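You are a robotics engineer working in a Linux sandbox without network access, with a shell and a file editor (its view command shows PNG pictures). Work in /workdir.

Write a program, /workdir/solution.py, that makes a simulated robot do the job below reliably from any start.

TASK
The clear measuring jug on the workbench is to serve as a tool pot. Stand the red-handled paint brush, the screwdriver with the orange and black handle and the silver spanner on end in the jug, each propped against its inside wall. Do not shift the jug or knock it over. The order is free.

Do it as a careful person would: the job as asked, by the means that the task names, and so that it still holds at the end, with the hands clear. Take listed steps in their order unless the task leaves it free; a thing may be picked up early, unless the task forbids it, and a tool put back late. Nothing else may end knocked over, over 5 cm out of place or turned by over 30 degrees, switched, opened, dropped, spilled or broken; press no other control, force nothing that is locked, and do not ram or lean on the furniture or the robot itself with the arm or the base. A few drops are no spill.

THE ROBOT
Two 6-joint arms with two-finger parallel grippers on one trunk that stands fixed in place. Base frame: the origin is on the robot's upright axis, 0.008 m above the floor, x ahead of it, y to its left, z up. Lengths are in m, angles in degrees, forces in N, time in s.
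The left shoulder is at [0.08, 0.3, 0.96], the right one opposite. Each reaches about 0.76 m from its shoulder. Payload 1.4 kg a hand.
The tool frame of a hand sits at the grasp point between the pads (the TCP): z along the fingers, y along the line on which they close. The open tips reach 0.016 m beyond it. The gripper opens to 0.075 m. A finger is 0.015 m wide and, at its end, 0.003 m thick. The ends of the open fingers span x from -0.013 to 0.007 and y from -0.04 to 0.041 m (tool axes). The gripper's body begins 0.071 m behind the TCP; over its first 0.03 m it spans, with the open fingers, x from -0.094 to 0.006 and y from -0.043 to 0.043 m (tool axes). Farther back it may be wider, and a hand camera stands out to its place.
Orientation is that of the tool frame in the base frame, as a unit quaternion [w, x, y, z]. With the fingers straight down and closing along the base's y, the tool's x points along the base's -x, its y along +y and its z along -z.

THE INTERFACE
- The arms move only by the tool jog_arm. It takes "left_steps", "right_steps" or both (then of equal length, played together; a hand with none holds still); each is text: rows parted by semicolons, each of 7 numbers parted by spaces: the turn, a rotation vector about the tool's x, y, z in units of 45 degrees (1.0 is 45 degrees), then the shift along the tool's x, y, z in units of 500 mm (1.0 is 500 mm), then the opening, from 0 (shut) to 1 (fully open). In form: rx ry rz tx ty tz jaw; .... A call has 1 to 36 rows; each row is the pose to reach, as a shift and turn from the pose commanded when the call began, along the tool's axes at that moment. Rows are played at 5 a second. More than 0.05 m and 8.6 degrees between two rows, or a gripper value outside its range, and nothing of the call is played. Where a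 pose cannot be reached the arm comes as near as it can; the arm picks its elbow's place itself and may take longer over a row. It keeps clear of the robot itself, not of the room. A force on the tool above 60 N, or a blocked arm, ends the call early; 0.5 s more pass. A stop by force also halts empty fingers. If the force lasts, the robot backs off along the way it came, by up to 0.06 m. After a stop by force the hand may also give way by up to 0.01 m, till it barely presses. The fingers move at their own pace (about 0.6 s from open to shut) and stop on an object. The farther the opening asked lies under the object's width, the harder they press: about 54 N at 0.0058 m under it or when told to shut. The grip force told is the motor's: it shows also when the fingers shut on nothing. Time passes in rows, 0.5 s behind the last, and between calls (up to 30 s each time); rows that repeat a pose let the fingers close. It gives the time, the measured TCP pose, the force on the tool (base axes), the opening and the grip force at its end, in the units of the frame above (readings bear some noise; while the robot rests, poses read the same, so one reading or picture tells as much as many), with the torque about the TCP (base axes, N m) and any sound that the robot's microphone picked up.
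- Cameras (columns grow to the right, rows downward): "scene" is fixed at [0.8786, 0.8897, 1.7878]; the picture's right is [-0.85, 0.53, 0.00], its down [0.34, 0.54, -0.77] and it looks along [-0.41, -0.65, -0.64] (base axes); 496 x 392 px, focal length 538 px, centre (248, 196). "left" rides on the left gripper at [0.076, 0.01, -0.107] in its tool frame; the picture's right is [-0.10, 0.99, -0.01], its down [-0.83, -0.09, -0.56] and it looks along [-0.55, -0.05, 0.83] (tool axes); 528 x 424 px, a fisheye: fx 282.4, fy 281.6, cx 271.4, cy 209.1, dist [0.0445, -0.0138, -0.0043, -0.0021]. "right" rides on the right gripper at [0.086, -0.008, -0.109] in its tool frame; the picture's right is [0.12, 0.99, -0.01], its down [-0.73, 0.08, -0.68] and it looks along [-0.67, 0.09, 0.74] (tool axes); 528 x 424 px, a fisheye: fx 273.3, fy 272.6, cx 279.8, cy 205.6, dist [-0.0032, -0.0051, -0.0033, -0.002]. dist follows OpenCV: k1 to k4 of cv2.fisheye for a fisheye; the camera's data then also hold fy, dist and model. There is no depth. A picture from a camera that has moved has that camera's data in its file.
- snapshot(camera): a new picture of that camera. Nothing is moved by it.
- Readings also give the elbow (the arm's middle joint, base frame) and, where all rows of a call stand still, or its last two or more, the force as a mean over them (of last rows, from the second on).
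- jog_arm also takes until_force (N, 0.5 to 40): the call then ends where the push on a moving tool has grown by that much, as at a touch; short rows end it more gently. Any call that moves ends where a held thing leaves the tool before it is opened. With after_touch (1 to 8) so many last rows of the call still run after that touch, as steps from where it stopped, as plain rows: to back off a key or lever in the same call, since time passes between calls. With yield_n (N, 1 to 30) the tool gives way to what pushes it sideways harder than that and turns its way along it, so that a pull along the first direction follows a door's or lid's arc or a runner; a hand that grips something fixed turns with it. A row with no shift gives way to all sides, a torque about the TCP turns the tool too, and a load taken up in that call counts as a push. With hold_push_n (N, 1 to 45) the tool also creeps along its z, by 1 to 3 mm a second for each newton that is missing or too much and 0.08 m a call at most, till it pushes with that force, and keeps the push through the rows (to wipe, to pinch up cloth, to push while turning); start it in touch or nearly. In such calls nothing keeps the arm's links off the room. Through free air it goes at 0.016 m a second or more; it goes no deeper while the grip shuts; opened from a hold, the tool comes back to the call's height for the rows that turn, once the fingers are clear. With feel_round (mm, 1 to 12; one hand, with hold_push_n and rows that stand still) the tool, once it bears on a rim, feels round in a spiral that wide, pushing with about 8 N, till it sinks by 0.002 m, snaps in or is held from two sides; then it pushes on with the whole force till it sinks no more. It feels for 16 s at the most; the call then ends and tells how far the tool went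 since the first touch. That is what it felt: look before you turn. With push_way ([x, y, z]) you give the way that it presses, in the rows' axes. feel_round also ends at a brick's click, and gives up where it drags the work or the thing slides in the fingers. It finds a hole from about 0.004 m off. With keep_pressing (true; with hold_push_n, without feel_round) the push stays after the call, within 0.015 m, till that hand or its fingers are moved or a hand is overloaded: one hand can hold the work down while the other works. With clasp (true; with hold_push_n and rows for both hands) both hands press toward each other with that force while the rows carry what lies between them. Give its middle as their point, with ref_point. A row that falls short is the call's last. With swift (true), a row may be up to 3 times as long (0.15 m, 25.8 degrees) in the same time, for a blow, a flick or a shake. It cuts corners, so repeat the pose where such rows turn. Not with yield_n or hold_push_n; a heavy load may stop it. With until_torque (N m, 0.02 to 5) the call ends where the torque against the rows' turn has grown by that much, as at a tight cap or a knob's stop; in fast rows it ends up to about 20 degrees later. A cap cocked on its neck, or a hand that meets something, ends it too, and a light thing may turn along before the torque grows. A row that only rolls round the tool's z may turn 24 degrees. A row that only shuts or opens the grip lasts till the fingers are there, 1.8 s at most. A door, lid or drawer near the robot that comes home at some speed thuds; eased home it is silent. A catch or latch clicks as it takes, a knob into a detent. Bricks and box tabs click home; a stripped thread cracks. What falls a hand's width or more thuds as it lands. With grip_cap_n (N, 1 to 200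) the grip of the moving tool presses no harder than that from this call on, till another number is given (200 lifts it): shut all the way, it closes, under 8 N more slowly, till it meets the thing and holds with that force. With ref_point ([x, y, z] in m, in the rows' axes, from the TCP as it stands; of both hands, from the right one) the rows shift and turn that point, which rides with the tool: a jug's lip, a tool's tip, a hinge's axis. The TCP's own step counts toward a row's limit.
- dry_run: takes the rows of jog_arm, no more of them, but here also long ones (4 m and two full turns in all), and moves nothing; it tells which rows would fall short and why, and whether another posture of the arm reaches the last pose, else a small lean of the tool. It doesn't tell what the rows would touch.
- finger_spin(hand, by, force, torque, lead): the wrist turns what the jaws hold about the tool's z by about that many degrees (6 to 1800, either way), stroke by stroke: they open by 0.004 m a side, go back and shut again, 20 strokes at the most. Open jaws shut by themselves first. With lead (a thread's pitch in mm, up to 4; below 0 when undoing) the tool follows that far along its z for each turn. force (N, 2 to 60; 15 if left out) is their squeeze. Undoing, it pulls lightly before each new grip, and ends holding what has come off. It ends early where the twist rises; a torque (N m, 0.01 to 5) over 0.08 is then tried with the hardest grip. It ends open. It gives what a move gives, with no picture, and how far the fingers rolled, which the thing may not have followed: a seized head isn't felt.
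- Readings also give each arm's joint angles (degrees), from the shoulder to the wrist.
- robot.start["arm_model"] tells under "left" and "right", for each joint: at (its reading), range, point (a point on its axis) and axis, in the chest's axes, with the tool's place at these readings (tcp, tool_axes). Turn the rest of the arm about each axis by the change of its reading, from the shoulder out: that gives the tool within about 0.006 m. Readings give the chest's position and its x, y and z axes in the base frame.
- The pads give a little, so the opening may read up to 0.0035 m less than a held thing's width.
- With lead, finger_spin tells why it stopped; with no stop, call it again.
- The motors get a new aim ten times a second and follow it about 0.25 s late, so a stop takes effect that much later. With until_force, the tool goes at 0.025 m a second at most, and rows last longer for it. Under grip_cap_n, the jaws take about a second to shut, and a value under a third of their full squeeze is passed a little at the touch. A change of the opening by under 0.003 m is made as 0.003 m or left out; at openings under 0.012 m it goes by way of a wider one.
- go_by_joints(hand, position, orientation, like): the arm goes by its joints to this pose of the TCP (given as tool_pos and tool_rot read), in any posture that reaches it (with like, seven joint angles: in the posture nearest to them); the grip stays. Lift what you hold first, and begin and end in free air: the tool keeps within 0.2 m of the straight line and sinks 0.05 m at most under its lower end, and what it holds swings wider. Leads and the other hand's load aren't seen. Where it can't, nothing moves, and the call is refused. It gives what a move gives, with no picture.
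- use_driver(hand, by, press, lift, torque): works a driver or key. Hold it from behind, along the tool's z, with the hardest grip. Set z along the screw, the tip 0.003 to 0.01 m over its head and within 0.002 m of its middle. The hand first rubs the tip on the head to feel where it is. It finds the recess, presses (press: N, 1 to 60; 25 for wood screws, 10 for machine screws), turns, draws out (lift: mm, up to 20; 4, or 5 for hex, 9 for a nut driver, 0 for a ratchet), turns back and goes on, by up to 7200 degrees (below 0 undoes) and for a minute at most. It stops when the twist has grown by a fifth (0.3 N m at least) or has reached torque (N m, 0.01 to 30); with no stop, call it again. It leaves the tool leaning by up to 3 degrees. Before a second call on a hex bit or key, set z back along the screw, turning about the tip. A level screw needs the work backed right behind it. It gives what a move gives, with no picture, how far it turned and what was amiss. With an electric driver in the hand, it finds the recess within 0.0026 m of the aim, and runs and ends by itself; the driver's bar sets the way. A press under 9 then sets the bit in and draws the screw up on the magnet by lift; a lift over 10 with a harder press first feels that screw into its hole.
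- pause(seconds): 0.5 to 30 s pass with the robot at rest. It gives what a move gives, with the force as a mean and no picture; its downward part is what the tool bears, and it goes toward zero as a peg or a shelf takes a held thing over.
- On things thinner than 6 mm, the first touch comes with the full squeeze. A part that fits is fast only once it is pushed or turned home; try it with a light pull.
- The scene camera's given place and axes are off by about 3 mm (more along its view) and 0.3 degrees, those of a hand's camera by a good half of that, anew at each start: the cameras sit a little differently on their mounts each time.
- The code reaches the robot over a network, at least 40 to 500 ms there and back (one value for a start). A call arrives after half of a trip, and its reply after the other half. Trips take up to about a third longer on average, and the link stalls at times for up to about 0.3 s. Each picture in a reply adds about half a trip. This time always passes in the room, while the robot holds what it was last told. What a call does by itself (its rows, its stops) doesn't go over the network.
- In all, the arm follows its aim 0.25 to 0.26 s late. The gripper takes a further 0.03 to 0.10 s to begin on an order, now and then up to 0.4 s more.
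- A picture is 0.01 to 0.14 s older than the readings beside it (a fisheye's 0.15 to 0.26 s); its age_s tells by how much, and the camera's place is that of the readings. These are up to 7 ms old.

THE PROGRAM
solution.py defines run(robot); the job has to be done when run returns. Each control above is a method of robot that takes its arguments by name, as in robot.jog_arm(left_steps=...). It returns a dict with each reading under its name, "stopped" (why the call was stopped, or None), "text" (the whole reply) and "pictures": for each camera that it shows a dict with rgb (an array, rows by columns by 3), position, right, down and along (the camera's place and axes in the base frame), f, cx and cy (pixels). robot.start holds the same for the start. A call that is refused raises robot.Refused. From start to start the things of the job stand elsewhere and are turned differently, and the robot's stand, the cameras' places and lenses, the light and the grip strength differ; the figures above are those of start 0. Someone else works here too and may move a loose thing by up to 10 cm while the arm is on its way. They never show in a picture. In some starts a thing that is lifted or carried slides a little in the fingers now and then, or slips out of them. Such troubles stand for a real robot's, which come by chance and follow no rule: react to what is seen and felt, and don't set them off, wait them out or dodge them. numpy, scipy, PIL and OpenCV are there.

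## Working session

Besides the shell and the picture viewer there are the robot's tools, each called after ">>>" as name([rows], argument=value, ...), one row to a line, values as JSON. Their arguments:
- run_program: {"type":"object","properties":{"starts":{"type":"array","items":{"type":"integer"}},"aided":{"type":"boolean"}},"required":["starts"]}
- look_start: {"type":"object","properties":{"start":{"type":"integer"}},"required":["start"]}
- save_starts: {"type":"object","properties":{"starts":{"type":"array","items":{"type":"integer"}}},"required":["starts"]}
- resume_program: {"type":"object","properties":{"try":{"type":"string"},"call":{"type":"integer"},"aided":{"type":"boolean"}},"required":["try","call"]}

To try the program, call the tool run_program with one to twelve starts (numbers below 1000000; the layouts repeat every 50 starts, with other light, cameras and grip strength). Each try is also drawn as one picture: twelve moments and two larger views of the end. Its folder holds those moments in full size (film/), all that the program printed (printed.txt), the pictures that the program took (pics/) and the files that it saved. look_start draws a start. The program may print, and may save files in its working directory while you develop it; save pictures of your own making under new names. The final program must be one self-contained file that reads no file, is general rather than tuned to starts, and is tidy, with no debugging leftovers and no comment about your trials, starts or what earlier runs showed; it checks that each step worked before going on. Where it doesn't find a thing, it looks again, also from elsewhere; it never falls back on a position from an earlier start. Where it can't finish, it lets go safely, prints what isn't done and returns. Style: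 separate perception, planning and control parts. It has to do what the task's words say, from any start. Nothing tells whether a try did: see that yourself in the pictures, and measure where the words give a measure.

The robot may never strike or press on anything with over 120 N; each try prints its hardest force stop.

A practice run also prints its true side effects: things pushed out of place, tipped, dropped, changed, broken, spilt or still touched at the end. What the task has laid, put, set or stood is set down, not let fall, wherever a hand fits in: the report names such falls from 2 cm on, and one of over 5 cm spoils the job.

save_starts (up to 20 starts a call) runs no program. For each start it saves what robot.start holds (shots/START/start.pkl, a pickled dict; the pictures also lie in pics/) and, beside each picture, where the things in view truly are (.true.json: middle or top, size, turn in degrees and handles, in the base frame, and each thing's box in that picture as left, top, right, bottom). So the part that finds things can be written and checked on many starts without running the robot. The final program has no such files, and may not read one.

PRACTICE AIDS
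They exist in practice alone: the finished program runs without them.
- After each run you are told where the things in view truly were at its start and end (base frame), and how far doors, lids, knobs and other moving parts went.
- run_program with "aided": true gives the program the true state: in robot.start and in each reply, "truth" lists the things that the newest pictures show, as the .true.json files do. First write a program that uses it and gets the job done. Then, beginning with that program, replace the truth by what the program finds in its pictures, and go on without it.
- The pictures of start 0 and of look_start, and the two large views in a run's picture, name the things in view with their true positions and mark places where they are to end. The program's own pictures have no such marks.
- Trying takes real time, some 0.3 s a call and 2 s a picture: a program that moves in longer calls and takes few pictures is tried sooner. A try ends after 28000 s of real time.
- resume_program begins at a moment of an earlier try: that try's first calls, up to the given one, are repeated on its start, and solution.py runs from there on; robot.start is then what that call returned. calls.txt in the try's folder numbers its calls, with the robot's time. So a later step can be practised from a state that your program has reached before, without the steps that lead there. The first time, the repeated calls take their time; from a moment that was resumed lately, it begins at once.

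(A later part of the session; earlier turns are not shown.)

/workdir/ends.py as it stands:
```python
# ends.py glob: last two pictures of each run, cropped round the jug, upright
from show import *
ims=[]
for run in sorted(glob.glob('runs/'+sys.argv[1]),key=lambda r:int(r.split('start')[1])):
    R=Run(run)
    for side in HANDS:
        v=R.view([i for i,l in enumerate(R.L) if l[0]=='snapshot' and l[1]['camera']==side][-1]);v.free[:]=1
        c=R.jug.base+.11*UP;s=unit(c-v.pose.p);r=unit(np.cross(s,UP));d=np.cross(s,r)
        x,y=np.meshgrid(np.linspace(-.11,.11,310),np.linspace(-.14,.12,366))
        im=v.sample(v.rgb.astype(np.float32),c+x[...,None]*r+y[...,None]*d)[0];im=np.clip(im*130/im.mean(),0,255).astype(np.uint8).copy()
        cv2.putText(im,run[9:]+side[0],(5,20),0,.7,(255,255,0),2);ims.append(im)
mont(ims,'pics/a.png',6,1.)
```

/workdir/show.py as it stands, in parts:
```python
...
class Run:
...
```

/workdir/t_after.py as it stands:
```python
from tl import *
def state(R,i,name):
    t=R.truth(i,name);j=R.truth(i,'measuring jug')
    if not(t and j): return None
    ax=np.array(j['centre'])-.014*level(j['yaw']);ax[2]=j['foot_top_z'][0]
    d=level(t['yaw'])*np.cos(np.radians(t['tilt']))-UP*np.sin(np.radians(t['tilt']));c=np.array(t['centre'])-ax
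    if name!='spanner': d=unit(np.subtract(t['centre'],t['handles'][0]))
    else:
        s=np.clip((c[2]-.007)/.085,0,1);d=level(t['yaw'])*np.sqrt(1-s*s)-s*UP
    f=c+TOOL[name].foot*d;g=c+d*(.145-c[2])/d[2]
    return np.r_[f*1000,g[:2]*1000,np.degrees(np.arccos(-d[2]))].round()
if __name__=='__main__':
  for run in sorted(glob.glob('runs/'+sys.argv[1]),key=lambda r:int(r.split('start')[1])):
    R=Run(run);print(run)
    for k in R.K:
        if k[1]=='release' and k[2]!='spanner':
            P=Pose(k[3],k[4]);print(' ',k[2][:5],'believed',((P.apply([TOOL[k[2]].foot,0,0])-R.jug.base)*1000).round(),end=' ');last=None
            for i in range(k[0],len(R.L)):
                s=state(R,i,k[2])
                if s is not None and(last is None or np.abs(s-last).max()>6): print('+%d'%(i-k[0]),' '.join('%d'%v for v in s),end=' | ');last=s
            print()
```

>>> run_program(starts=[3,21,10,39,13,35], aided=true)

```text
start 3: the program ran to its end; ended at 546 s after 349 calls; force stops 0; side effects: none; picture: runs/011_start3/film.png
truly, at the start (base frame, m): paint brush middle [0.683, -0.218, 0.86], turned 93.0 degrees; measuring jug middle [0.641, 0.039, 0.924], turned -45.0 degrees; cross screwdriver middle [0.543, -0.182, 0.867], turned 43.0 degrees; spanner middle [0.559, 0.238, 0.855], turned -43.0 degrees; thick screw middle [0.724, 0.269, 0.855], turned -9.0 degrees; thick screw middle [0.763, 0.294, 0.855], turned -56.0 degrees; thick screw middle [0.811, 0.3, 0.855], turned -19.0 degrees; right workbench drawer middle [0.768, -0.194, 0.711], slid to 0.0 (shut 0.0, open 0.515); steel plate middle [0.805, -0.185, 0.855], turned -79.0 degrees; pine block middle [0.814, -0.404, 0.873], turned -93.0 degrees; middle workbench drawer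 middle [0.791, 0.269, 0.711], slid to 0.0 (shut 0.0, open 0.515)
truly, at the end (base frame, m): paint brush middle [0.662, 0.065, 0.96], turned -149.0 degrees; measuring jug middle [0.64, 0.043, 0.924], turned -41.0 degrees; cross screwdriver middle [0.635, 0.05, 0.944], turned 112.0 degrees; spanner middle [0.588, 0.063, 0.94], turned -24.0 degrees; thick screw middle [0.724, 0.269, 0.855], turned -9.0 degrees; thick screw middle [0.763, 0.294, 0.855], turned -56.0 degrees; steel plate middle [0.805, -0.185, 0.855], turned -79.0 degrees; driver chuck middle [0.863, 0.332, 1.041], turned to 0.0 degrees (shut 0.0, open 360.0); bench charger plug middle [0.835, -0.049, 0.858], turned -93.0 degrees; sanding block middle [0.815, 0.032, 0.866], turned -3.0 degrees; bench battery charger middle [0.858, 0.146, 0.876], turned -85.0 degrees
truly, parts that move: right workbench drawer slides from 0 (shut) to 515 (open) mm: 0 at the start, 0 to 0 on the way, 0 at the end; middle workbench drawer slides from 0 (shut) to 515 (open) mm: 0 at the start, 0 to 0 on the way, 0 at the end; driver chuck turns from 0 (shut) to 360 (open) degrees: 0 at the start, 0 to 0 on the way, 0 at the end; right started screw slides from 0 (shut) to 22 (open) mm: 0 at the start, 0 to 0 on the way, 0 at the end; driver trigger slides from 0 (shut) to 7 (open) mm: -0 at the start, -0 to -0 on the way, -0 at the end; middle started screw slides from 0 (shut) to 22 (open) mm: 0 at the start, 0 to 0 on the way, 0 at the end; bench grinder switch turns from -7 (shut) to 7 (open) degrees: -7 at the start, -7 to -7 on the way, -7 at the end; bench grinder wheels turns from 0 (shut) to 180 (open) degrees: 0 at the start, 0 to 0 on the way, 0 at the end
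spanner: it does not show in the jug
All three tools stand in the jug

start 21: the program ran to its end; ended at 444 s after 309 calls; force stops 0; side effects: none; picture: runs/011_start21/film.png
truly, at the start (base frame, m): paint brush middle [0.664, -0.179, 0.864], turned -82.0 degrees; measuring jug middle [0.536, 0.122, 0.928], turned -122.0 degrees; cross screwdriver middle [0.537, -0.232, 0.871], turned -42.0 degrees; spanner middle [0.656, 0.284, 0.86], turned -78.0 degrees; thick screw middle [0.681, 0.399, 0.859], turned 3.0 degrees; thick screw middle [0.698, 0.463, 0.859], turned -33.0 degrees; middle workbench drawer middle [0.729, 0.383, 0.716], slid to 0.0 (shut 0.0, open 0.515); pine block middle [0.779, -0.318, 0.878], turned -82.0 degrees; sanding block middle [0.774, 0.15, 0.871], turned 2.0 degrees; bench battery charger middle [0.807, 0.267, 0.881], turned -80.0 degrees; steel plate middle [0.757, -0.059, 0.86], turned -64.0 degrees; right started screw middle [0.737, 0.574, 0.913], slid to 0.0 (shut 0.0, open 0.022); bench charger plug middle [0.783, 0.091, 0.863], turned -88.0 degrees; driver chuck middle [0.777, 0.456, 1.046], turned to 0.0 degrees (shut 0.0, open 360.0); right workbench drawer middle [0.748, -0.08, 0.716], slid to 0.0 (shut 0.0, open 0.515)
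truly, at the end (base frame, m): paint brush middle [0.514, 0.104, 0.968], turned 43.0 degrees; measuring jug middle [0.536, 0.122, 0.928], turned -122.0 degrees; cross screwdriver middle [0.566, 0.119, 0.959], turned 171.0 degrees; spanner middle [0.531, 0.157, 0.941], turned -54.0 degrees; steel plate middle [0.757, -0.059, 0.86], turned -64.0 degrees; thick screw middle [0.681, 0.399, 0.859], turned 3.0 degrees; bench charger plug middle [0.783, 0.091, 0.863], turned -88.0 degrees; sanding block middle [0.774, 0.15, 0.871], turned 2.0 degrees; thick screw middle [0.739, 0.355, 0.859], turned 66.0 degrees; driver chuck middle [0.777, 0.456, 1.046], turned to 0.0 degrees (shut 0.0, open 360.0); pine block middle [0.779, -0.318, 0.878], turned -82.0 degrees
truly, parts that move: middle workbench drawer slides from 0 (shut) to 515 (open) mm: 0 at the start, 0 to 0 on the way, 0 at the end; right started screw slides from 0 (shut) to 22 (open) mm: 0 at the start, 0 to 0 on the way, 0 at the end; driver chuck turns from 0 (shut) to 360 (open) degrees: 0 at the start, 0 to 0 on the way, 0 at the end; right workbench drawer slides from 0 (shut) to 515 (open) mm: 0 at the start, 0 to 0 on the way, 0 at the end; driver trigger slides from 0 (shut) to 7 (open) mm: -0 at the start, -0 to -0 on the way, -0 at the end; middle started screw slides from 0 (shut) to 22 (open) mm: 0 at the start, 0 to 0 on the way, 0 at the end; driver pack gauge button slides from 0 (shut) to 2 (open) mm: -0 at the start, -0 to -0 on the way, -0 at the end; bench grinder switch turns from -7 (shut) to 7 (open) degrees: -7 at the start, -7 to -7 on the way, -7 at the end
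All three tools stand in the jug

start 10: the program ran to its end; ended at 403 s after 261 calls; force stops 0; side effects: none; picture: runs/011_start10/film.png
truly, at the start (base frame, m): paint brush middle [0.552, -0.242, 0.874], turned -71.0 degrees; measuring jug middle [0.491, 0.043, 0.938], turned 8.0 degrees; cross screwdriver middle [0.435, -0.139, 0.881], turned -89.0 degrees; spanner middle [0.448, 0.321, 0.869], turned -41.0 degrees; thick screw middle [0.603, 0.298, 0.869], turned 28.0 degrees; thick screw middle [0.591, 0.382, 0.869], turned -26.0 degrees; thick screw middle [0.602, 0.44, 0.869], turned -41.0 degrees; pine block middle [0.707, -0.305, 0.888], turned -77.0 degrees; steel plate middle [0.655, -0.117, 0.87], turned -118.0 degrees; bench battery charger middle [0.711, 0.236, 0.891], turned -77.0 degrees; sanding block middle [0.673, 0.121, 0.881], turned 10.0 degrees; right started screw middle [0.629, 0.54, 0.922], slid to 0.0 (shut 0.0, open 0.022); driver chuck middle [0.694, 0.368, 1.056], turned to 0.0 degrees (shut 0.0, open 360.0); middle started screw middle [0.624, 0.61, 0.922], slid to 0.0 (shut 0.0, open 0.022); bench charger plug middle [0.688, 0.033, 0.873], turned -89.0 degrees; driver trigger middle [0.761, 0.38, 1.012], slid to -0.0 (shut 0.0, open 0.007)
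truly, at the end (base frame, m): paint brush middle [0.461, 0.004, 0.977], turned 61.0 degrees; measuring jug middle [0.491, 0.043, 0.938], turned 8.0 degrees; cross screwdriver middle [0.503, 0.044, 0.97], turned -173.0 degrees; spanner middle [0.461, 0.075, 0.954], turned -61.0 degrees; steel plate middle [0.655, -0.117, 0.87], turned -118.0 degrees; thick screw middle [0.603, 0.298, 0.869], turned 28.0 degrees; bench charger plug middle [0.688, 0.033, 0.873], turned -89.0 degrees; pine block middle [0.707, -0.305, 0.888], turned -77.0 degrees; thick screw middle [0.591, 0.382, 0.869], turned -26.0 degrees; driver chuck middle [0.694, 0.368, 1.056], turned to 0.0 degrees (shut 0.0, open 360.0); sanding block middle [0.673, 0.121, 0.881], turned 10.0 degrees
truly, parts that move: right started screw slides from 0 (shut) to 22 (open) mm: 0 at the start, 0 to 0 on the way, 0 at the end; driver chuck turns from 0 (shut) to 360 (open) degrees: 0 at the start, 0 to 0 on the way, 0 at the end; middle started screw slides from 0 (shut) to 22 (open) mm: 0 at the start, 0 to 0 on the way, 0 at the end; driver trigger slides from 0 (shut) to 7 (open) mm: -0 at the start, -0 to -0 on the way, -0 at the end; driver pack gauge button slides from 0 (shut) to 2 (open) mm: -0 at the start, -0 to -0 on the way, -0 at the end; bench grinder switch turns from -7 (shut) to 7 (open) degrees: -7 at the start, -7 to -7 on the way, -7 at the end; middle workbench drawer slides from 0 (shut) to 515 (open) mm: 0 at the start, 0 to 0 on the way, 0 at the end; right workbench drawer slides from 0 (shut) to 515 (open) mm: 0 at the start, 0 to 0 on the way, 0 at the end
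screwdriver: the right arm was stopped (stopped in row 5 (right hand): the held thing left the tool; the commanded pose is now the measured one)
All three tools stand in the jug

start 39: the program ran to its end; ended at 424 s after 262 calls; force stops 0; side effects: none; picture: runs/011_start39/film.png
truly, at the start (base frame, m): paint brush middle [0.669, -0.158, 0.863], turned 123.0 degrees; measuring jug middle [0.575, 0.053, 0.927], turned -10.0 degrees; cross screwdriver middle [0.532, -0.238, 0.87], turned 85.0 degrees; spanner middle [0.495, 0.283, 0.858], turned 69.0 degrees; thick screw middle [0.675, 0.338, 0.858], turned 16.0 degrees; thick screw middle [0.732, 0.42, 0.858], turned -61.0 degrees; middle workbench drawer middle [0.709, 0.361, 0.715], slid to 0.0 (shut 0.0, open 0.515); right started screw middle [0.702, 0.552, 0.911], slid to 0.0 (shut 0.0, open 0.022); bench battery charger middle [0.796, 0.251, 0.88], turned -75.0 degrees; sanding block middle [0.772, 0.132, 0.87], turned 7.0 degrees; pine block middle [0.81, -0.333, 0.877], turned -92.0 degrees; driver chuck middle [0.788, 0.365, 1.045], turned to 0.0 degrees (shut 0.0, open 360.0); middle started screw middle [0.694, 0.621, 0.911], slid to 0.0 (shut 0.0, open 0.022)
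truly, at the end (base frame, m): paint brush middle [0.543, 0.018, 0.966], turned 61.0 degrees; measuring jug middle [0.575, 0.053, 0.927], turned -9.0 degrees; cross screwdriver middle [0.585, 0.054, 0.958], turned -176.0 degrees; spanner middle [0.537, 0.086, 0.943], turned -53.0 degrees; thick screw middle [0.675, 0.338, 0.858], turned 16.0 degrees; driver chuck middle [0.788, 0.365, 1.045], turned to 0.0 degrees (shut 0.0, open 360.0); sanding block middle [0.772, 0.132, 0.87], turned 7.0 degrees; steel plate middle [0.793, -0.07, 0.859], turned -96.0 degrees; bench charger plug middle [0.783, 0.048, 0.862], turned -88.0 degrees
truly, parts that move: middle workbench drawer slides from 0 (shut) to 515 (open) mm: 0 at the start, 0 to 0 on the way, 0 at the end; right started screw slides from 0 (shut) to 22 (open) mm: 0 at the start, 0 to 0 on the way, 0 at the end; driver chuck turns from 0 (shut) to 360 (open) degrees: 0 at the start, 0 to 0 on the way, 0 at the end; middle started screw slides from 0 (shut) to 22 (open) mm: 0 at the start, 0 to 0 on the way, 0 at the end; driver trigger slides from 0 (shut) to 7 (open) mm: -0 at the start, -0 to -0 on the way, -0 at the end; driver pack gauge button slides from 0 (shut) to 2 (open) mm: -0 at the start, -0 to -0 on the way, -0 at the end; right workbench drawer slides from 0 (shut) to 515 (open) mm: 0 at the start, 0 to 0 on the way, 0 at the end; bench grinder switch turns from -7 (shut) to 7 (open) degrees: -7 at the start, -7 to -7 on the way, -7 at the end
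All three tools stand in the jug

start 13: the program ran to its end; ended at 348 s after 208 calls; force stops 0; side effects: none; picture: runs/011_start13/film.png
truly, at the start (base frame, m): paint brush middle [0.573, -0.227, 0.862], turned 103.0 degrees; measuring jug middle [0.471, 0.058, 0.926], turned -18.0 degrees; cross screwdriver middle [0.428, -0.26, 0.869], turned -102.0 degrees; spanner middle [0.448, 0.329, 0.857], turned -73.0 degrees; thick screw middle [0.575, 0.364, 0.857], turned 9.0 degrees; thick screw middle [0.579, 0.415, 0.857], turned -82.0 degrees; thick screw middle [0.635, 0.401, 0.857], turned 54.0 degrees; middle workbench drawer middle [0.616, 0.358, 0.714], slid to 0.0 (shut 0.0, open 0.515); pine block middle [0.705, -0.299, 0.876], turned -99.0 degrees; bench battery charger middle [0.702, 0.247, 0.879], turned -76.0 degrees; right started screw middle [0.611, 0.548, 0.91], slid to 0.0 (shut 0.0, open 0.022); sanding block middle [0.677, 0.129, 0.869], turned 7.0 degrees; steel plate middle [0.685, -0.117, 0.858], turned -95.0 degrees; right workbench drawer middle [0.667, -0.103, 0.714], slid to 0.0 (shut 0.0, open 0.515); middle started screw middle [0.603, 0.618, 0.91], slid to 0.0 (shut 0.0, open 0.022); driver chuck middle [0.733, 0.377, 1.044], turned to 0.0 degrees (shut 0.0, open 360.0)
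truly, at the end (base frame, m): paint brush middle [0.437, 0.028, 0.964], turned 58.0 degrees; measuring jug middle [0.471, 0.058, 0.926], turned -18.0 degrees; cross screwdriver middle [0.484, 0.063, 0.958], turned -172.0 degrees; spanner middle [0.445, 0.095, 0.941], turned -68.0 degrees; steel plate middle [0.685, -0.117, 0.858], turned -95.0 degrees; bench charger plug middle [0.678, 0.048, 0.861], turned -65.0 degrees; thick screw middle [0.575, 0.364, 0.857], turned 9.0 degrees; pine block middle [0.705, -0.299, 0.876], turned -99.0 degrees; thick screw middle [0.579, 0.415, 0.857], turned -82.0 degrees; sanding block middle [0.677, 0.129, 0.869], turned 7.0 degrees; thick screw middle [0.635, 0.401, 0.857], turned 54.0 degrees
truly, parts that move: middle workbench drawer slides from 0 (shut) to 515 (open) mm: 0 at the start, 0 to 0 on the way, 0 at the end; right started screw slides from 0 (shut) to 22 (open) mm: 0 at the start, 0 to 0 on the way, 0 at the end; right workbench drawer slides from 0 (shut) to 515 (open) mm: 0 at the start, 0 to 0 on the way, 0 at the end; middle started screw slides from 0 (shut) to 22 (open) mm: 0 at the start, 0 to 0 on the way, 0 at the end; driver chuck turns from 0 (shut) to 360 (open) degrees: 0 at the start, 0 to 0 on the way, 0 at the end; driver trigger slides from 0 (shut) to 7 (open) mm: -0 at the start, -0 to -0 on the way, -0 at the end; driver pack gauge button slides from 0 (shut) to 2 (open) mm: -0 at the start, -0 to -0 on the way, -0 at the end; bench grinder switch turns from -7 (shut) to 7 (open) degrees: -7 at the start, -7 to -7 on the way, -7 at the end
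All three tools stand in the jug

start 35: the program ran to its end; ended at 290 s after 210 calls; force stops 0; side effects: none; picture: runs/011_start35/film.png
truly, at the start (base frame, m): paint brush middle [0.568, -0.183, 0.874], turned -102.0 degrees; measuring jug middle [0.541, 0.056, 0.939], turned -180.0 degrees; cross screwdriver middle [0.458, -0.138, 0.881], turned 115.0 degrees; spanner middle [0.502, 0.26, 0.87], turned -130.0 degrees; thick screw middle [0.606, 0.362, 0.869], turned -67.0 degrees; thick screw middle [0.673, 0.301, 0.869], turned -15.0 degrees; pine block middle [0.676, -0.375, 0.888], turned -82.0 degrees; thick screw middle [0.665, 0.415, 0.869], turned -37.0 degrees; steel plate middle [0.709, -0.189, 0.87], turned -40.0 degrees; driver chuck middle [0.675, 0.352, 1.056], turned to 0.0 degrees (shut 0.0, open 360.0); right started screw middle [0.643, 0.522, 0.923], slid to 0.0 (shut 0.0, open 0.022); bench battery charger middle [0.724, 0.218, 0.891], turned -78.0 degrees; sanding block middle [0.695, 0.1, 0.881], turned 4.0 degrees; right workbench drawer middle [0.678, -0.131, 0.726], slid to 0.0 (shut 0.0, open 0.515); driver battery pack middle [0.762, 0.356, 0.886], turned 93.0 degrees; driver trigger middle [0.743, 0.355, 1.012], slid to -0.0 (shut 0.0, open 0.007)
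truly, at the end (base frame, m): paint brush middle [0.54, 0.022, 0.975], turned 60.0 degrees; measuring jug middle [0.541, 0.056, 0.939], turned -179.0 degrees; cross screwdriver middle [0.586, 0.057, 0.968], turned -179.0 degrees; spanner middle [0.502, 0.26, 0.87], turned -130.0 degrees; driver chuck middle [0.675, 0.352, 1.056], turned to 0.0 degrees (shut 0.0, open 360.0); bench charger plug middle [0.696, -0.011, 0.873], turned -87.0 degrees; thick screw middle [0.673, 0.301, 0.869], turned -15.0 degrees; driver trigger middle [0.743, 0.355, 1.012], slid to -0.0 (shut 0.0, open 0.007); sanding block middle [0.695, 0.1, 0.881], turned 4.0 degrees; steel plate middle [0.709, -0.189, 0.87], turned -40.0 degrees; bench battery charger middle [0.724, 0.218, 0.891], turned -78.0 degrees; cordless driver middle [0.765, 0.356, 0.996], turned 93.0 degrees; pine block middle [0.676, -0.375, 0.888], turned -82.0 degrees; driver battery pack middle [0.762, 0.356, 0.886], turned 93.0 degrees
truly, parts that move: driver chuck turns from 0 (shut) to 360 (open) degrees: 0 at the start, 0 to 0 on the way, 0 at the end; right started screw slides from 0 (shut) to 22 (open) mm: 0 at the start, 0 to 0 on the way, 0 at the end; right workbench drawer slides from 0 (shut) to 515 (open) mm: 0 at the start, 0 to 0 on the way, 0 at the end; driver trigger slides from 0 (shut) to 7 (open) mm: -0 at the start, -0 to -0 on the way, -0 at the end; middle started screw slides from 0 (shut) to 22 (open) mm: 0 at the start, 0 to 0 on the way, 0 at the end; left started screw slides from 0 (shut) to 22 (open) mm: 0 at the start, 0 to 0 on the way, 0 at the end; driver pack gauge button slides from 0 (shut) to 2 (open) mm: -0 at the start, -0 to -0 on the way, -0 at the end; bench grinder switch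 turns from -7 (shut) to 7 (open) degrees: -7 at the start, -7 to -7 on the way, -7 at the end
spanner: the jug was not found
spanner: the jug was not found
spanner: the jug was not found
spanner: the jug was not found
Not standing in the jug: spanner
```

```bash
cd /workdir; python tl.py '011_*' 'SETBACK|calibrate|plan .*Rake'; for d in runs/011_*; do echo -n "$d jug: "; grep "jug moved" $d/notes.txt | sed 's/.*jug moved//; s/  */ /g; s/ 0\. *\]/]/' | tr '\n' ' '; echo; echo -n "   sight: "; grep "sight" $d/notes.txt | sed 's/sight //; s/screwdriver/s/; s/paint brush/b/; s/spanner/p/' | awk '{printf "%s%s%s ", $1,$2,$3}'; echo; done; python ends.py '011_*'
```

```text
== runs/011_start3
48 calibrate 7324 2156 2054
122 release screwdriver foot over floor -7, centre err [4. 2. 2.]
129 plan right Rake 0.78
129 plan left Rake 45.71
212 JUG [-18.  -2.  10.] tilt 13
214 JUG [-1. -1.  1.] tilt 14
216 JUG [ 1.  1. -1.] tilt 13
219 JUG [1. 1. 0.] tilt 12
220 release paint brush foot over floor 5, centre err [-2.  4.  2.]
221 JUG [ 16.   5. -10.] tilt 0
304 release spanner foot over floor -3, centre err [3. 3. 2.]
317 SETBACK spanner it does not show in the jug
== runs/011_start10
48 calibrate 5120 1087 1017
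66 SETBACK screwdriver the right arm was stopped (stopped in row 5 (right hand): the held thing left the tool; the commanded pose is now the measured one
141 release screwdriver foot over floor -7, centre err [5. 1. 1.]
192 release paint brush foot over floor -4, centre err [ 2. -2.  3.]
247 release spanner foot over floor -4, centre err [ 7. -1. -2.]
== runs/011_start13
48 calibrate 5594 1735 1617
103 release screwdriver foot over floor -7, centre err [4. 2. 3.]
148 release paint brush foot over floor -4, centre err [ 1. -1.  4.]
195 release spanner foot over floor -4, centre err [ 4.  8. -1.]
== runs/011_start21
48 calibrate 4789 1240 1160
94 release screwdriver foot over floor -7, centre err [6. 1. 1.]
101 plan right Rake 0.25
101 plan left Rake 19.77
196 release paint brush foot over floor -4, centre err [ 5. -2.  4.]
203 plan left Rake 0.08
203 plan right Rake 81.84
296 release spanner foot over floor -4, centre err [1. 7. 0.]
== runs/011_start35
48 calibrate 4102 1135 1025
95 release screwdriver foot over floor -6, centre err [ 6.  0. -1.]
180 release paint brush foot over floor -4, centre err [ 1. -3.  1.]
191 SETBACK spanner the jug was not found
197 SETBACK spanner the jug was not found
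203 SETBACK spanner the jug was not found
209 SETBACK spanner the jug was not found
== runs/011_start39
48 calibrate 5208 1795 1643
97 release screwdriver foot over floor -7, centre err [ 4.  4. -0.]
104 plan right Rake 0.27
104 plan left Rake 112.72
202 release paint brush foot over floor 0, centre err [0. 1. 3.]
249 release spanner foot over floor -4, centre err [ 4.  3. -3.]
runs/011_start10 jug:  [-3.2 -3.] 0.61  [-2.9 -2.7] 0.62  [-1.6 -4.1] 0.69  [-2.2 -3.3] 0.7  [-1.6 -1.6] 0.69  [-1.5 -2.] 0.67  [-2.9 -2.1] 0.63  [-3.3 -2.1] 0.63  [-2.6 -1.5] 0.7  [-2.7 -0.6] 0.7  [-2.6 -2.3] 0.7  [-2.5 -2.4] 0.7  [-2.4 -2.9] 0.7  [-1.9 -2.8] 0.66  [2.8 0.2] 0.63  [2.7 0.3] 0.62  [2.6 1.7] 0.64  [3. 2.2] 0.62  [2.9 2.1] 0.61  [2.7 1.5] 0.62 
   sight: [52]s0.64 [54]s0.61 [63]s0.61 [73]s0.68 [75]s0.69 [84]s0.59 [100]s0.83 [102]s0.82 [111]s0.78 [150]b0.89 [152]b0.86 [162]b0.61 [202]p0.75 [204]p0.74 [214]p0.79 
runs/011_start13 jug:  [-0.1 -2.3] 0.66  [ 0.4 -2.9] 0.66  [-1.4 0.3] 0.65  [ 0.7 -3.3] 0.64  [ 0.2 -2.5] 0.64  [ 0.7 -3.3] 0.65  [ 0.7 -3.1] 0.64  [ 0.5 -2.6] 0.62  [-0.2 -1.6] 0.65  [-0.3 -1.7] 0.66  [ 0.4 -2.9] 0.64  [ 0.6 -2.8] 0.64  [ 0.5 -3.] 0.66  [-1.4 0.3] 0.61  [3.7 6.3] 0.85  [3.4 5.9] 0.85  [3. 5.] 0.82  [2.8 4.6] 0.83  [2.8 4.6] 0.82  [3.2 5.7] 0.83 
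   sight: [52]s-0.07 [59]s0.77 [61]s0.81 [71]s0.72 [112]b0.92 [114]b0.75 [123]b0.72 [157]p0.65 [159]p0.58 [168]p0.55 
runs/011_start21 jug:  [-1.1 -1.7] 0.81  [-1.3 -1.1] 0.82  [-1.1 -1.1] 0.79  [-1.1 -1.2] 0.79  [-0.7 -1.6] 0.79  [ 0.2 -2.6] 0.76  [-2.1 0.5] 0.81  [-2.2 1.3] 0.8  [-1.2 -1.] 0.81  [-2.1 0.5] 0.8  [-1.9 0.4] 0.77  [-1. -1.] 0.78  [-0.7 -1.3] 0.76  [-0.2 -1.2] 0.73  [2.8 4.3] 0.73  [2.2 3.2] 0.76  [3.5 4.8] 0.73  [3. 4.2] 0.76  [2.4 3.7] 0.72  [2.6 4.1] 0.72  [2.8 4.6] 0.73  [2.9 4.2] 0.75  [2.8 4.1] 0.73 
   sight: [52]s0.64 [54]s0.63 [63]s0.57 [103]b0.89 [124]b0.8 [126]b0.92 [135]b0.73 [155]b0.82 [157]b0.76 [166]b0.7 [205]p0.86 [225]p0.8 [227]p0.69 [238]p0.69 [254]p0.74 [256]p0.66 [267]p0.63 
runs/011_start3 jug:  [ 0.4 -5.6] 0.75  [ 0.4 -5.4] 0.76  [-0.2 -5.3] 0.76  [-0.6 -5.2] 0.74  [-0.6 -5.2] 0.73  [-0.2 -5.3] 0.72  [-0.6 -5.2] 0.71  [ 0.1 -5.6] 0.71  [ 0.6 -6.1] 0.73  [ 0.8 -6.1] 0.78  [ 0.6 -5.4] 0.79  [ 0.7 -5.7] 0.79  [ 0.4 -5.6] 0.78  [ 0.7 -6.2] 0.79  [ 0.7 -6.1] 0.77  [ 0.6 -5.9] 0.74  [-2.2 3.] 0.6  [-0.3 6.1] 0.62  [-2.5 3.3] 0.63  [-1.7 3.5] 0.67  [-1.5 4.4] 0.68  [-2.3 3.5] 0.66  [-2.5 3.4] 0.65 
   sight: [52]s0.73 [54]s0.78 [65]s0.46 [81]s0.76 [83]s0.72 [92]s0.7 [131]b0.67 [151]b1.06 [153]b0.85 [160]b0.75 [175]b0.83 [177]b0.81 [187]b0.78 [229]p0.7 [231]p0.65 [239]p0.65 [258]p0.68 [260]p0.65 [269]p0.65 
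runs/011_start35 jug:  [-2.3 -4.] 0.58  [-2. -4.3] 0.59  [-3.5 -2.4] 0.62  [-3.4 -2.7] 0.62  [-2.9 -2.6] 0.61  [-3.3 -2.4] 0.64  [-4.1 -2.3] 0.62  [-3.7 -2.3] 0.65  [-4.3 -1.8] 0.66  [-4.1 -2.] 0.64  [-4.5 -1.8] 0.64  [-3.6 -2.4] 0.64  [-3.6 -2.4] 0.65  [-103.6 30.1] 0.39  [10.8 13.7] 0.42  [-106.2 16.8] 0.39  [24.5 27.9] 0.38 
   sight: [52]s0.59 [54]s0.6 [63]s0.61 [104]b1.04 [106]b0.99 [116]b0.73 [133]b0.82 [135]b0.72 [145]b0.65 
runs/011_start39 jug:  [-1.8 -1.1] 0.57  [-1.8 -3.] 0.58  [-1.2 -3.4] 0.59  [-0.4 -4.7] 0.61  [-0.3 -4.6] 0.6  [ 0.7 -6.1] 0.57  [ 0.6 -5.3] 0.56  [-1.8 -3.] 0.57  [-1.9 -3.6] 0.57  [-0.7 -5.] 0.58  [-3.1 0.] 0.55  [-1.8 -3.4] 0.57  [-1.8 -3.4] 0.56  [-0.2 -5.2] 0.6  [-1.3 -1.4] 0.51  [0. 7.4] 0.67  [-0.9 6.6] 0.71  [-0.3 6.5] 0.69  [-0.5 6.6] 0.7  [-0.8 6.1] 0.68  [-0.6 6.6] 0.67 
   sight: [52]s0.64 [54]s0.62 [64]s0.68 [106]b0.75 [126]b0.79 [128]b0.69 [137]b0.48 [157]b0.84 [159]b0.88 [170]b0.88 [211]p0.57 [213]p0.58 [222]p0.55 
```

View /workdir/pics/a.png

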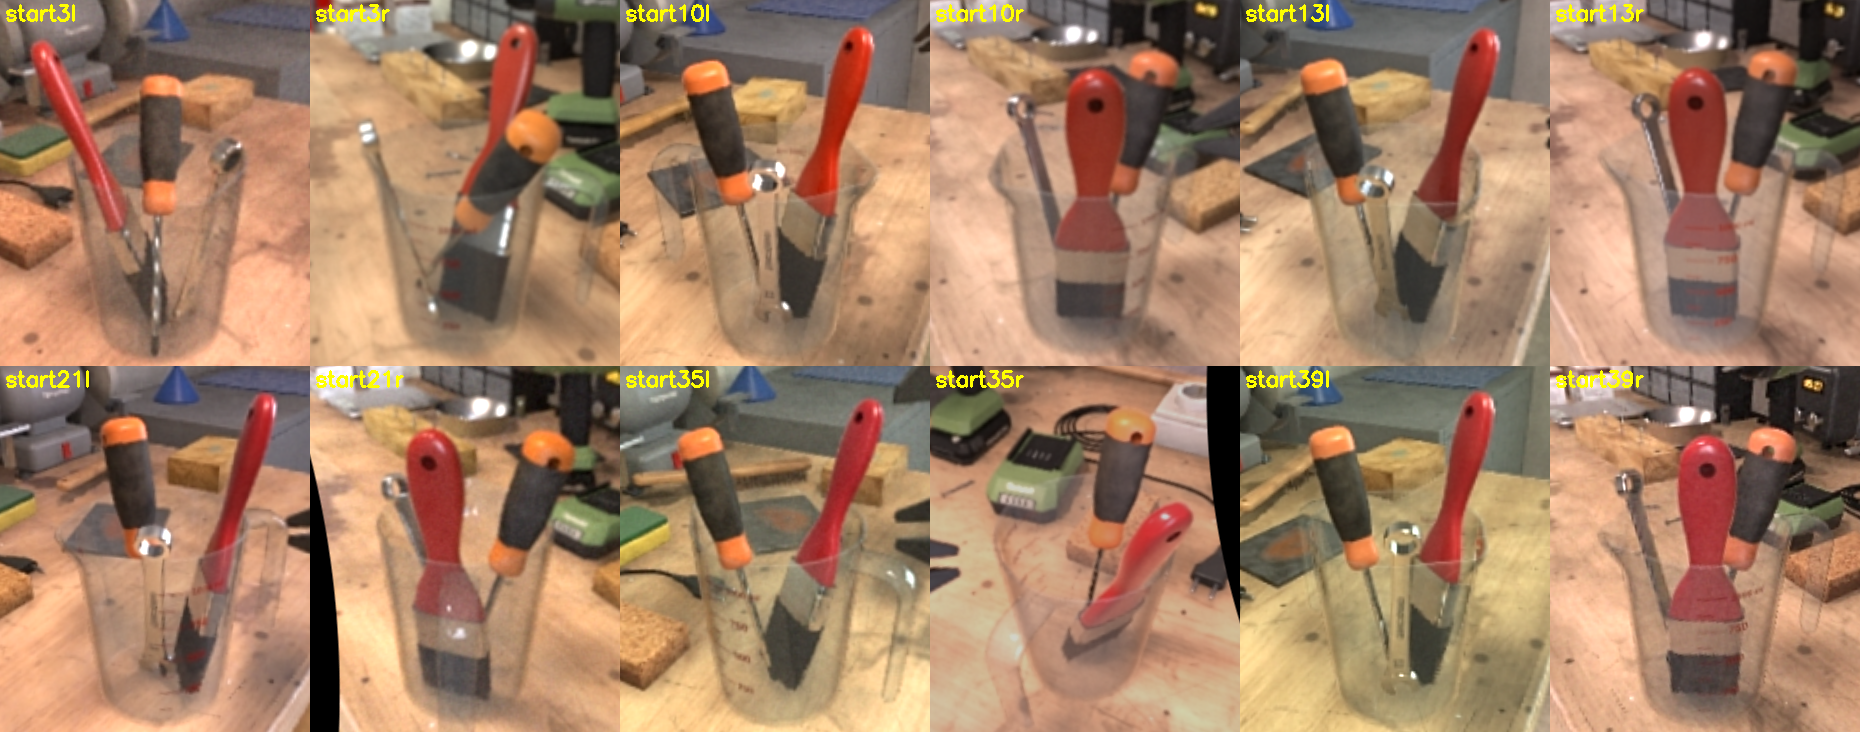

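```bash
cd /workdir && grep -E "stand|held|touch" runs/011_start3/notes.txt | sed 's/  */ /g' | awk -F'[][]' '$2>95' | cut -c1-200 | head -40; awk -F'[][]' '$2>=206 && $2<=222' runs/011_start3/notes.txt | grep right | sed 's/  */ /g' | cut -c1-120; python t_after.py '011_start3'; python show.py '011_start3' '[127,203,209]' .42
```

```text
[98] held screwdriver [ 0.7 0.7 -0.4 -4.1 2.4 1.6 3.5] 0.61 [0.4036]
[98] stand screwdriver [ 0.003 0.004 -0.01 -0.005 -0.125 -0.086 -32.042 -146.164] [0. 0. 0. 0. 0. 0.] [0. 0. 0. 0. 0.02 0.11 0.01 0. ]
[101] held screwdriver [-0. -0.2 -0.1 0.6 0. 1.3 2.3] 0.61 [0.3843]
[106] held screwdriver [-0.1 -0. 0.1 0.1 0.1 0.9 2. ] 0.64 [0.3928]
[110] held screwdriver [ 0.1 0. -0. -0.2 -0. 1.5 2.4] 0.63 [0.3379]
[114] held screwdriver [ 0. 0. -0.7 -0.1 0.1 1.6 2. ] 0.6 [0.3356]
[122] touch [0.9 1.4 0.8 0.6] off [-1.5 -0.6 2.9]
[128] standing screwdriver [ -0.001 0.042 -0.01 -0.038 337.085 0.001] [0.56 0.09 0.56 0.1 0.01]
[142] touch [9.8 4.4 1.9 0.3 0.6] off [-0.3 2.9 2.2]
[159] touch [4.1 3.6 2.9 2.8] off [ 0.8 -0.3 -2.9]
[170] touch [3.4 2.9 3. 2.7] off [ 0.4 -0.1 -2.8]
[186] touch [6.3 3.3 1.5 1.5 1.6] off [ 1.9 1.1 -1.5]
[190] stand paint brush [ -0.009 -0.001 0.01 0.001 -0.417 0.048 -163.461 -163.784] [0. 0. 0. 0. 0. 0.01] [0.13 0.7 0.24 0. 0. 0.21 0.05 0. ]
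[194] held paint brush [-0.1 0.4 -0.3 -1.4 0.8 1.8 2. ] 0.67 [0.4142]
[199] held paint brush [-0.3 0. 0.3 0.6 -0. 0.4 2.3] 0.72 [0.4057]
[206] held paint brush [ 0.1 -0. -0.1 0.4 0.2 0.6 1.3] 0.74 [0.3914]
[211] held paint brush [ 0.7 -0. -0.7 -1.3 0. 0.6 1. ] 0.54 [0.2936]
[220] touch [9.7 9.6 9. 8.8] off [-8.9 -0.5 -1.6]
[226] standing screwdriver [ -0.025 0.04 0.015 -0.032 333.967 0.001] [0.55 0.55 0.11 0.06 0.1 ]
[226] standing paint brush [-0.001 -0.006 0.041 0.02 34. 0.003] [ 0.58 0.58 0.18 0.1 -0.04]
[238] touch [5.3 3.2 2.3 2.3] off [-0.3 -0.6 -2.4]
[253] touch [8.4 4.9 3.1 2.6 2.1] off [-1.2 0.8 -2. ]
[268] touch [6.4 4.8 2.5 1.9 1.6] off [ 1.7 -1.8 -1.5]
[272] stand spanner [ -0.027 0.009 -0.027 0.004 0.046 0.114 160.796 163.206] [0. 0.01 0. 0. 0.08 0. ] [0. 0.11 0. 0.28 0. 0.18 0. 0. ]
[275] held spanner [ 0.8 -0.2 0.8 -1.3 -0.3 1.6 -1.6] 0.51 [0.2792]
[280] held spanner [-1.3 0.9 2.3 0.3 -0.7 2.6 0.5] 0.51 [0.2827]
[285] held spanner [ 0.8 -0.1 -1.1 -0.8 -0.1 1.8 0.6] 0.55 [0.2873]
[291] held spanner [ 0.4 -1.1 -0.9 0.4 1.1 -1. -0.5] 0.44 [0.2299]
[304] touch [10.5 10. 9. 8.2 4.2 1.8 -0.3 -0.6 -1.1] off [ 1. 0.8 -1.2]
[317] standing screwdriver [ -0.023 0.041 0.017 -0.031 345.767 -0. ] [0.56 0.57 0.12 0.08 0.57]
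[317] standing paint brush [-0. -0.004 0.044 0.022 32.609 0.002] [0.57 0.57 0.21 0.11 0.57]
[317] standing spanner [ -0.023 0.007 -0.057 0.014 178.677 0. ] [0.17 0.18 0.17 0.08 0.17]
[349] standing spanner [ 0.008 -0.017 0.042 0.024 42.34 -0.001] [0.19 0.19 0.11 0.16 0.17]
[207] right 12 [0.6461 0.0479 1.0587] lag [1.7 0.3 2.9] F [-6.6, -4.7, -3.4] w 0.0302 
[208] right 2 [0.6475 0.0478 1.0578] lag [1.8 0.7 6.2] F [-4.1, -1.5, -2.7] w 0.0302 
[209] right 2 [0.6479 0.0476 1.0591] lag [1.8 1.3 8.1] F [-7.9, -6.0, -4.7] w 0.0302 
[212] right 15 [0.587 0.0308 1.0446] lag [-3.2 -0.2 0.5] F [5.8, 2.0, -1.5] w 0.0302 
[213] right 2 [0.5854 0.0296 1.0446] lag [-4.2 0.6 -0.7] F [5.2, 3.4, -1.0] w 0.0302 
[214] right 2 [0.5849 0.0296 1.0447] lag [-5.1 1.5 -2. ] F [3.2, 2.0, -2.0] w 0.0302 
[215] right 2 [0.5843 0.0299 1.0444] lag [-5.4 2. -3. ] F [4.9, 2.5, -0.9] w 0.0302 
[216] right 1 [0.5838 0.0296 1.0429] lag [-4.9 2.2 -6.5] F [1.0, -0.8, 0.5] w 0.0302 
[217] right 1 [0.5834 0.0294 1.0428] lag [-4.6 2.4 -9.4] F [4.5, 3.2, 1.0] w 0.0302 
[218] right 1 [0.5829 0.0295 1.0422] lag [ -4.1 2.2 -11.8] F [2.5, 2.7, 0.5] w 0.0302 
[219] right 1 [0.5826 0.0298 1.042 ] lag [ -3.8 1.9 -14.6] F [2.7, 0.0, 1.6] w 0.0302 
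[220] right 1 [0.5826 0.0297 1.0421] lag [ -3.8 2. -10.7] F [2.0, 0.8, 1.7] w 0.0302 
[221] right 3 [0.5821 0.0296 1.0413] lag [-3.3 2.1 -9.9] F [1.8, 0.3, 0.9] w 0.0502 
[222] right 11 [0.5173 0.011 1.0584] lag [-2.4 -0.7 3.4] F [6.6, 5.9, -0.4] w 0.0502 
runs/011_start3
  screw believed [9. 8. 6.] +0 2 4 5 30 -14 13 | +1 11 52 10 -10 -35 33 | +85 -1 53 11 -21 -33 33 | +90 0 55 30 -34 -29 38 | +97 -8 53 27 -36 -31 37 | +99 -12 48 6 16 -33 32 | 
  paint believed [-7.  0. 16.] +0 13 0 22 -16 -10 14 | +1 0 -6 5 44 19 20 | Traceback (most recent call last):
  File "/workdir/show.py", line 32, in <module>
    mont(ims,'pics/a.png',4,float(sys.argv[3]) if len(sys.argv)>3 else .45)
    ~~~~^^^^^^^^^^^^^^^^^^^^^^^^^^^^^^^^^^^^^^^^^^^^^^^^^^^^^^^^^^^^^^^^^^^
  File "/workdir/mont.py", line 5, in mont
    w=int(max(i.width for i in ims)*scale);h=int(max(i.height for i in ims)*scale)
          ~~~^^^^^^^^^^^^^^^^^^^^^^
ValueError: max() iterable argument is empty
```

View /workdir/pics/a.png

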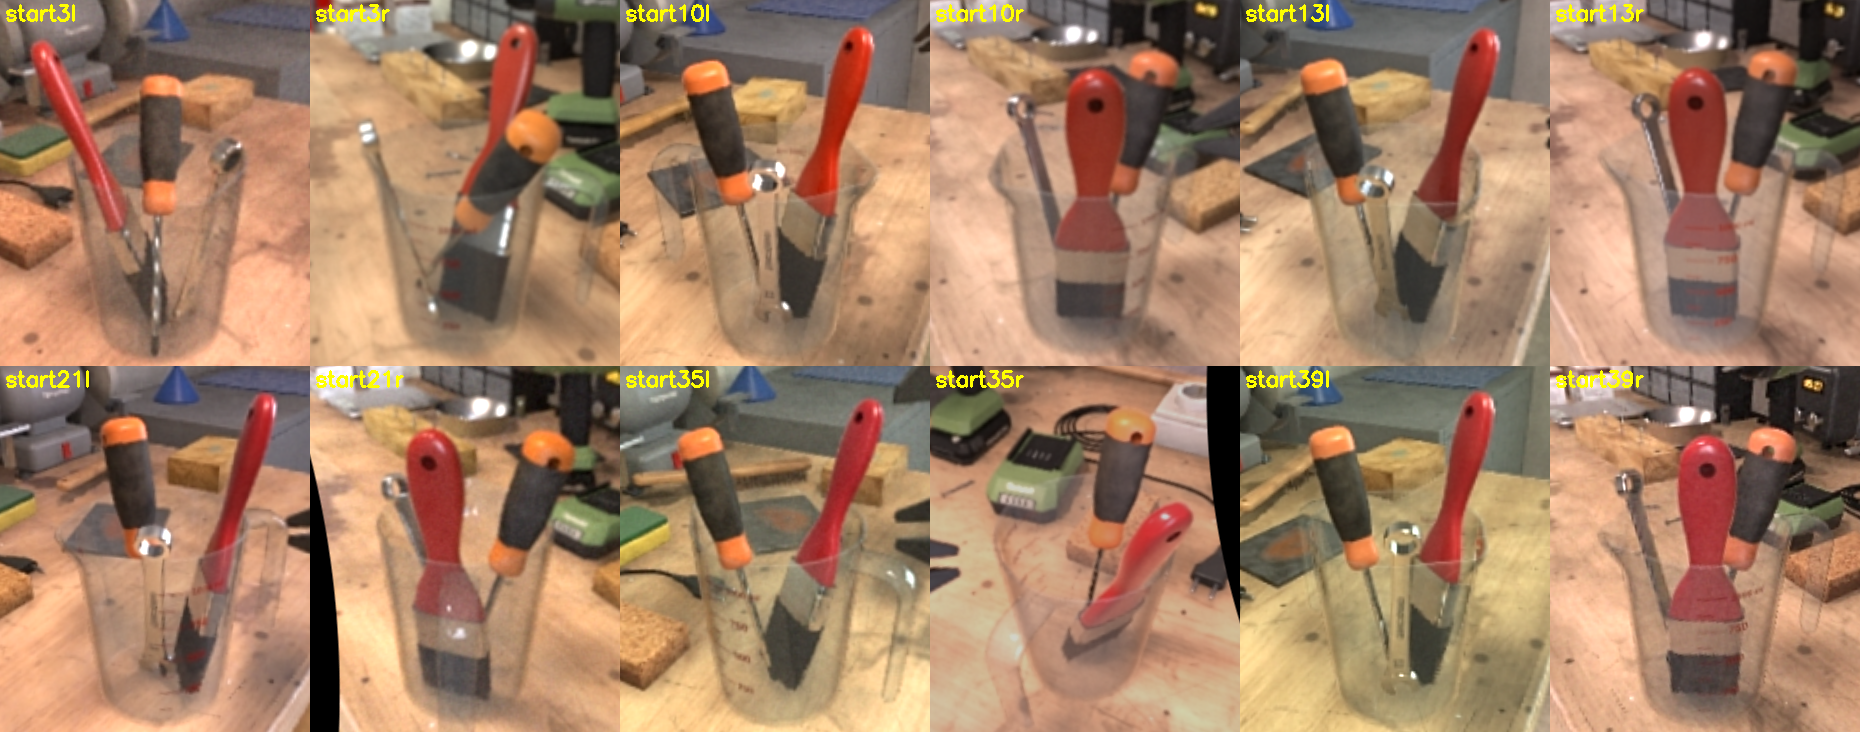

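```bash
cd /workdir && cat > t_fin.py <<'EOF'
# final state of each tool: foot (r, az), gate (r, az), lean; screwdriver also at release
from t_after import *
def fmt(s,name):
    if s is None: return '?'
    return 'f(%d,%d) g%d@%d L%d'%(s[0],s[1],np.hypot(s[3],s[4]),np.degrees(np.arctan2(s[4],s[3])),s[5])
for run in sorted(glob.glob('runs/'+sys.argv[1]),key=lambda r:int(r.split('start')[1])):
    R=Run(run);out=[]
    for k in R.K:
        if k[1]=='release':
            S=[s for s in (state(R,i,k[2]) for i in range(k[0],len(R.L))) if s is not None]
            if S: out.append(k[2][:2]+' '+('%s > %s > '%(fmt(S[0],k[2]),fmt(S[min(3,len(S)-1)],k[2])) if k[2]=='screwdriver' else 'L%d > '%S[0][5])+fmt(S[-1],k[2]))
    print(run[5:].replace('start',''),' | '.join(out))
EOF
python t_fin.py '009_*'; python t_fin.py '011_*'; grep -n "jug" runs/011_start35/notes.txt | tail -12 | head -5 | sed 's/array//g; s/  */ /g' | cut -c1-200; python show.py 011_start35 '[187,189,191,185]' .45
```

```text
009_0 sc f(-10,-4) g31@1 L17 > f(-10,-5) g39@2 L20 > f(-10,-5) g39@2 L20 | pa L9 > f(-12,-19) g49@-124 L11 | sp L18 > f(-1,4) g54@123 L20
009_1 sc f(-3,0) g35@8 L16 > f(-6,3) g49@1 L22 > f(-6,3) g49@1 L22 | pa L11 > f(-2,-15) g48@-114 L14 | sp L15 > f(-6,10) g55@133 L18
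009_2 sc f(-4,-7) g32@-3 L15 > f(-5,-5) g38@-4 L18 > f(-40,19) g38@-24 L30 | pa L12 > f(6,25) g53@-78 L29 | sp L12 > f(13,42) g45@-153 L31
009_5 sc f(-2,-4) g33@6 L15 > f(-50,-5) g38@10 L33 > f(-51,3) g40@21 L34 | pa L10 > f(12,25) g47@-80 L27 | sp L12 > f(-9,45) g46@-142 L29
009_6 sc f(-9,-8) g29@3 L16 > f(-11,-9) g38@6 L20 > f(-11,-9) g38@6 L20 | pa L10 > f(-5,-17) g48@-118 L13 | sp L18 > f(-2,5) g60@115 L22
009_7 sc f(-8,1) g33@10 L17 > f(-6,-1) g38@10 L18 > f(-6,-1) g38@10 L18 | pa L11 > f(-17,-4) g50@-151 L14 | sp L9 > f(-21,29) g57@127 L9
009_8 sc f(-5,2) g35@6 L16 > f(-54,-7) g47@24 L37 > f(-53,1) g47@23 L36 | pa L13 > f(25,9) g47@-97 L25 | sp L12 > f(-12,13) g53@114 L15
009_10 sc f(3,14) g40@20 L14 > f(-24,32) g36@-52 L28 > f(26,24) g1277@-127 L86
011_3 sc f(2,4) g33@-25 L13 > f(11,52) g36@-105 L33 > f(-12,48) g36@-64 L32 | pa L14 > f(0,-6) g47@23 L20 | sp L12 > f(-21,2) g57@162 L15
011_10 sc f(-5,-2) g36@7 L16 > f(-5,-2) g39@7 L18 > f(-5,-1) g39@5 L18 | pa L12 > f(-2,-11) g49@-115 L15 | sp L18 > f(-3,11) g55@116 L18
011_13 sc f(-4,-2) g34@5 L15 > f(-3,-2) g38@4 L17 > f(-3,-5) g38@4 L17 | pa L12 > f(-5,-10) g49@-121 L15 | sp L18 > f(-2,6) g55@111 L20
011_21 sc f(-8,-5) g31@-14 L15 > f(-7,-3) g38@-16 L18 > f(-8,-11) g39@-23 L18 | pa L8 > f(-12,-15) g49@-135 L12 | sp L22 > f(8,-5) g52@122 L23
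011_35 sc f(-7,-2) g34@5 L17 > f(-9,-1) g49@2 L23 > f(-7,-1) g48@2 L22 | pa L12 > f(4,-4) g49@-115 L19
011_39 sc f(-7,-4) g34@1 L17 > f(-8,-4) g38@1 L19 > f(-8,-3) g38@0 L18 | pa L11 > f(-5,-14) g50@-116 L14 | sp L15 > f(-8,10) g57@127 L18
216:[193] jug [(([0.454, 0.057]), 0.33), (([ 0.428, -0.019]), 0.28), (([0.571, 0.054]), 0.42), (([ 0.531, -0.093]), 0.28)]
217:[193] jug moved [10.8 13.7 0. ] 0.42
222:[197] jug [(([0.442, 0.022]), 0.19), (([ 0.569, -0.09 ]), 0.24), (([ 0.433, -0.055]), 0.17), (([0.55 , 0.172]), 0.16)]
223:[197] SETBACK spanner the jug was not found
226:[199] jug [(([0.454, 0.057]), 0.39), (([ 0.428, -0.063]), 0.2), (([0.585, 0.068]), 0.38), (([ 0.549, -0.084]), 0.19)]
```

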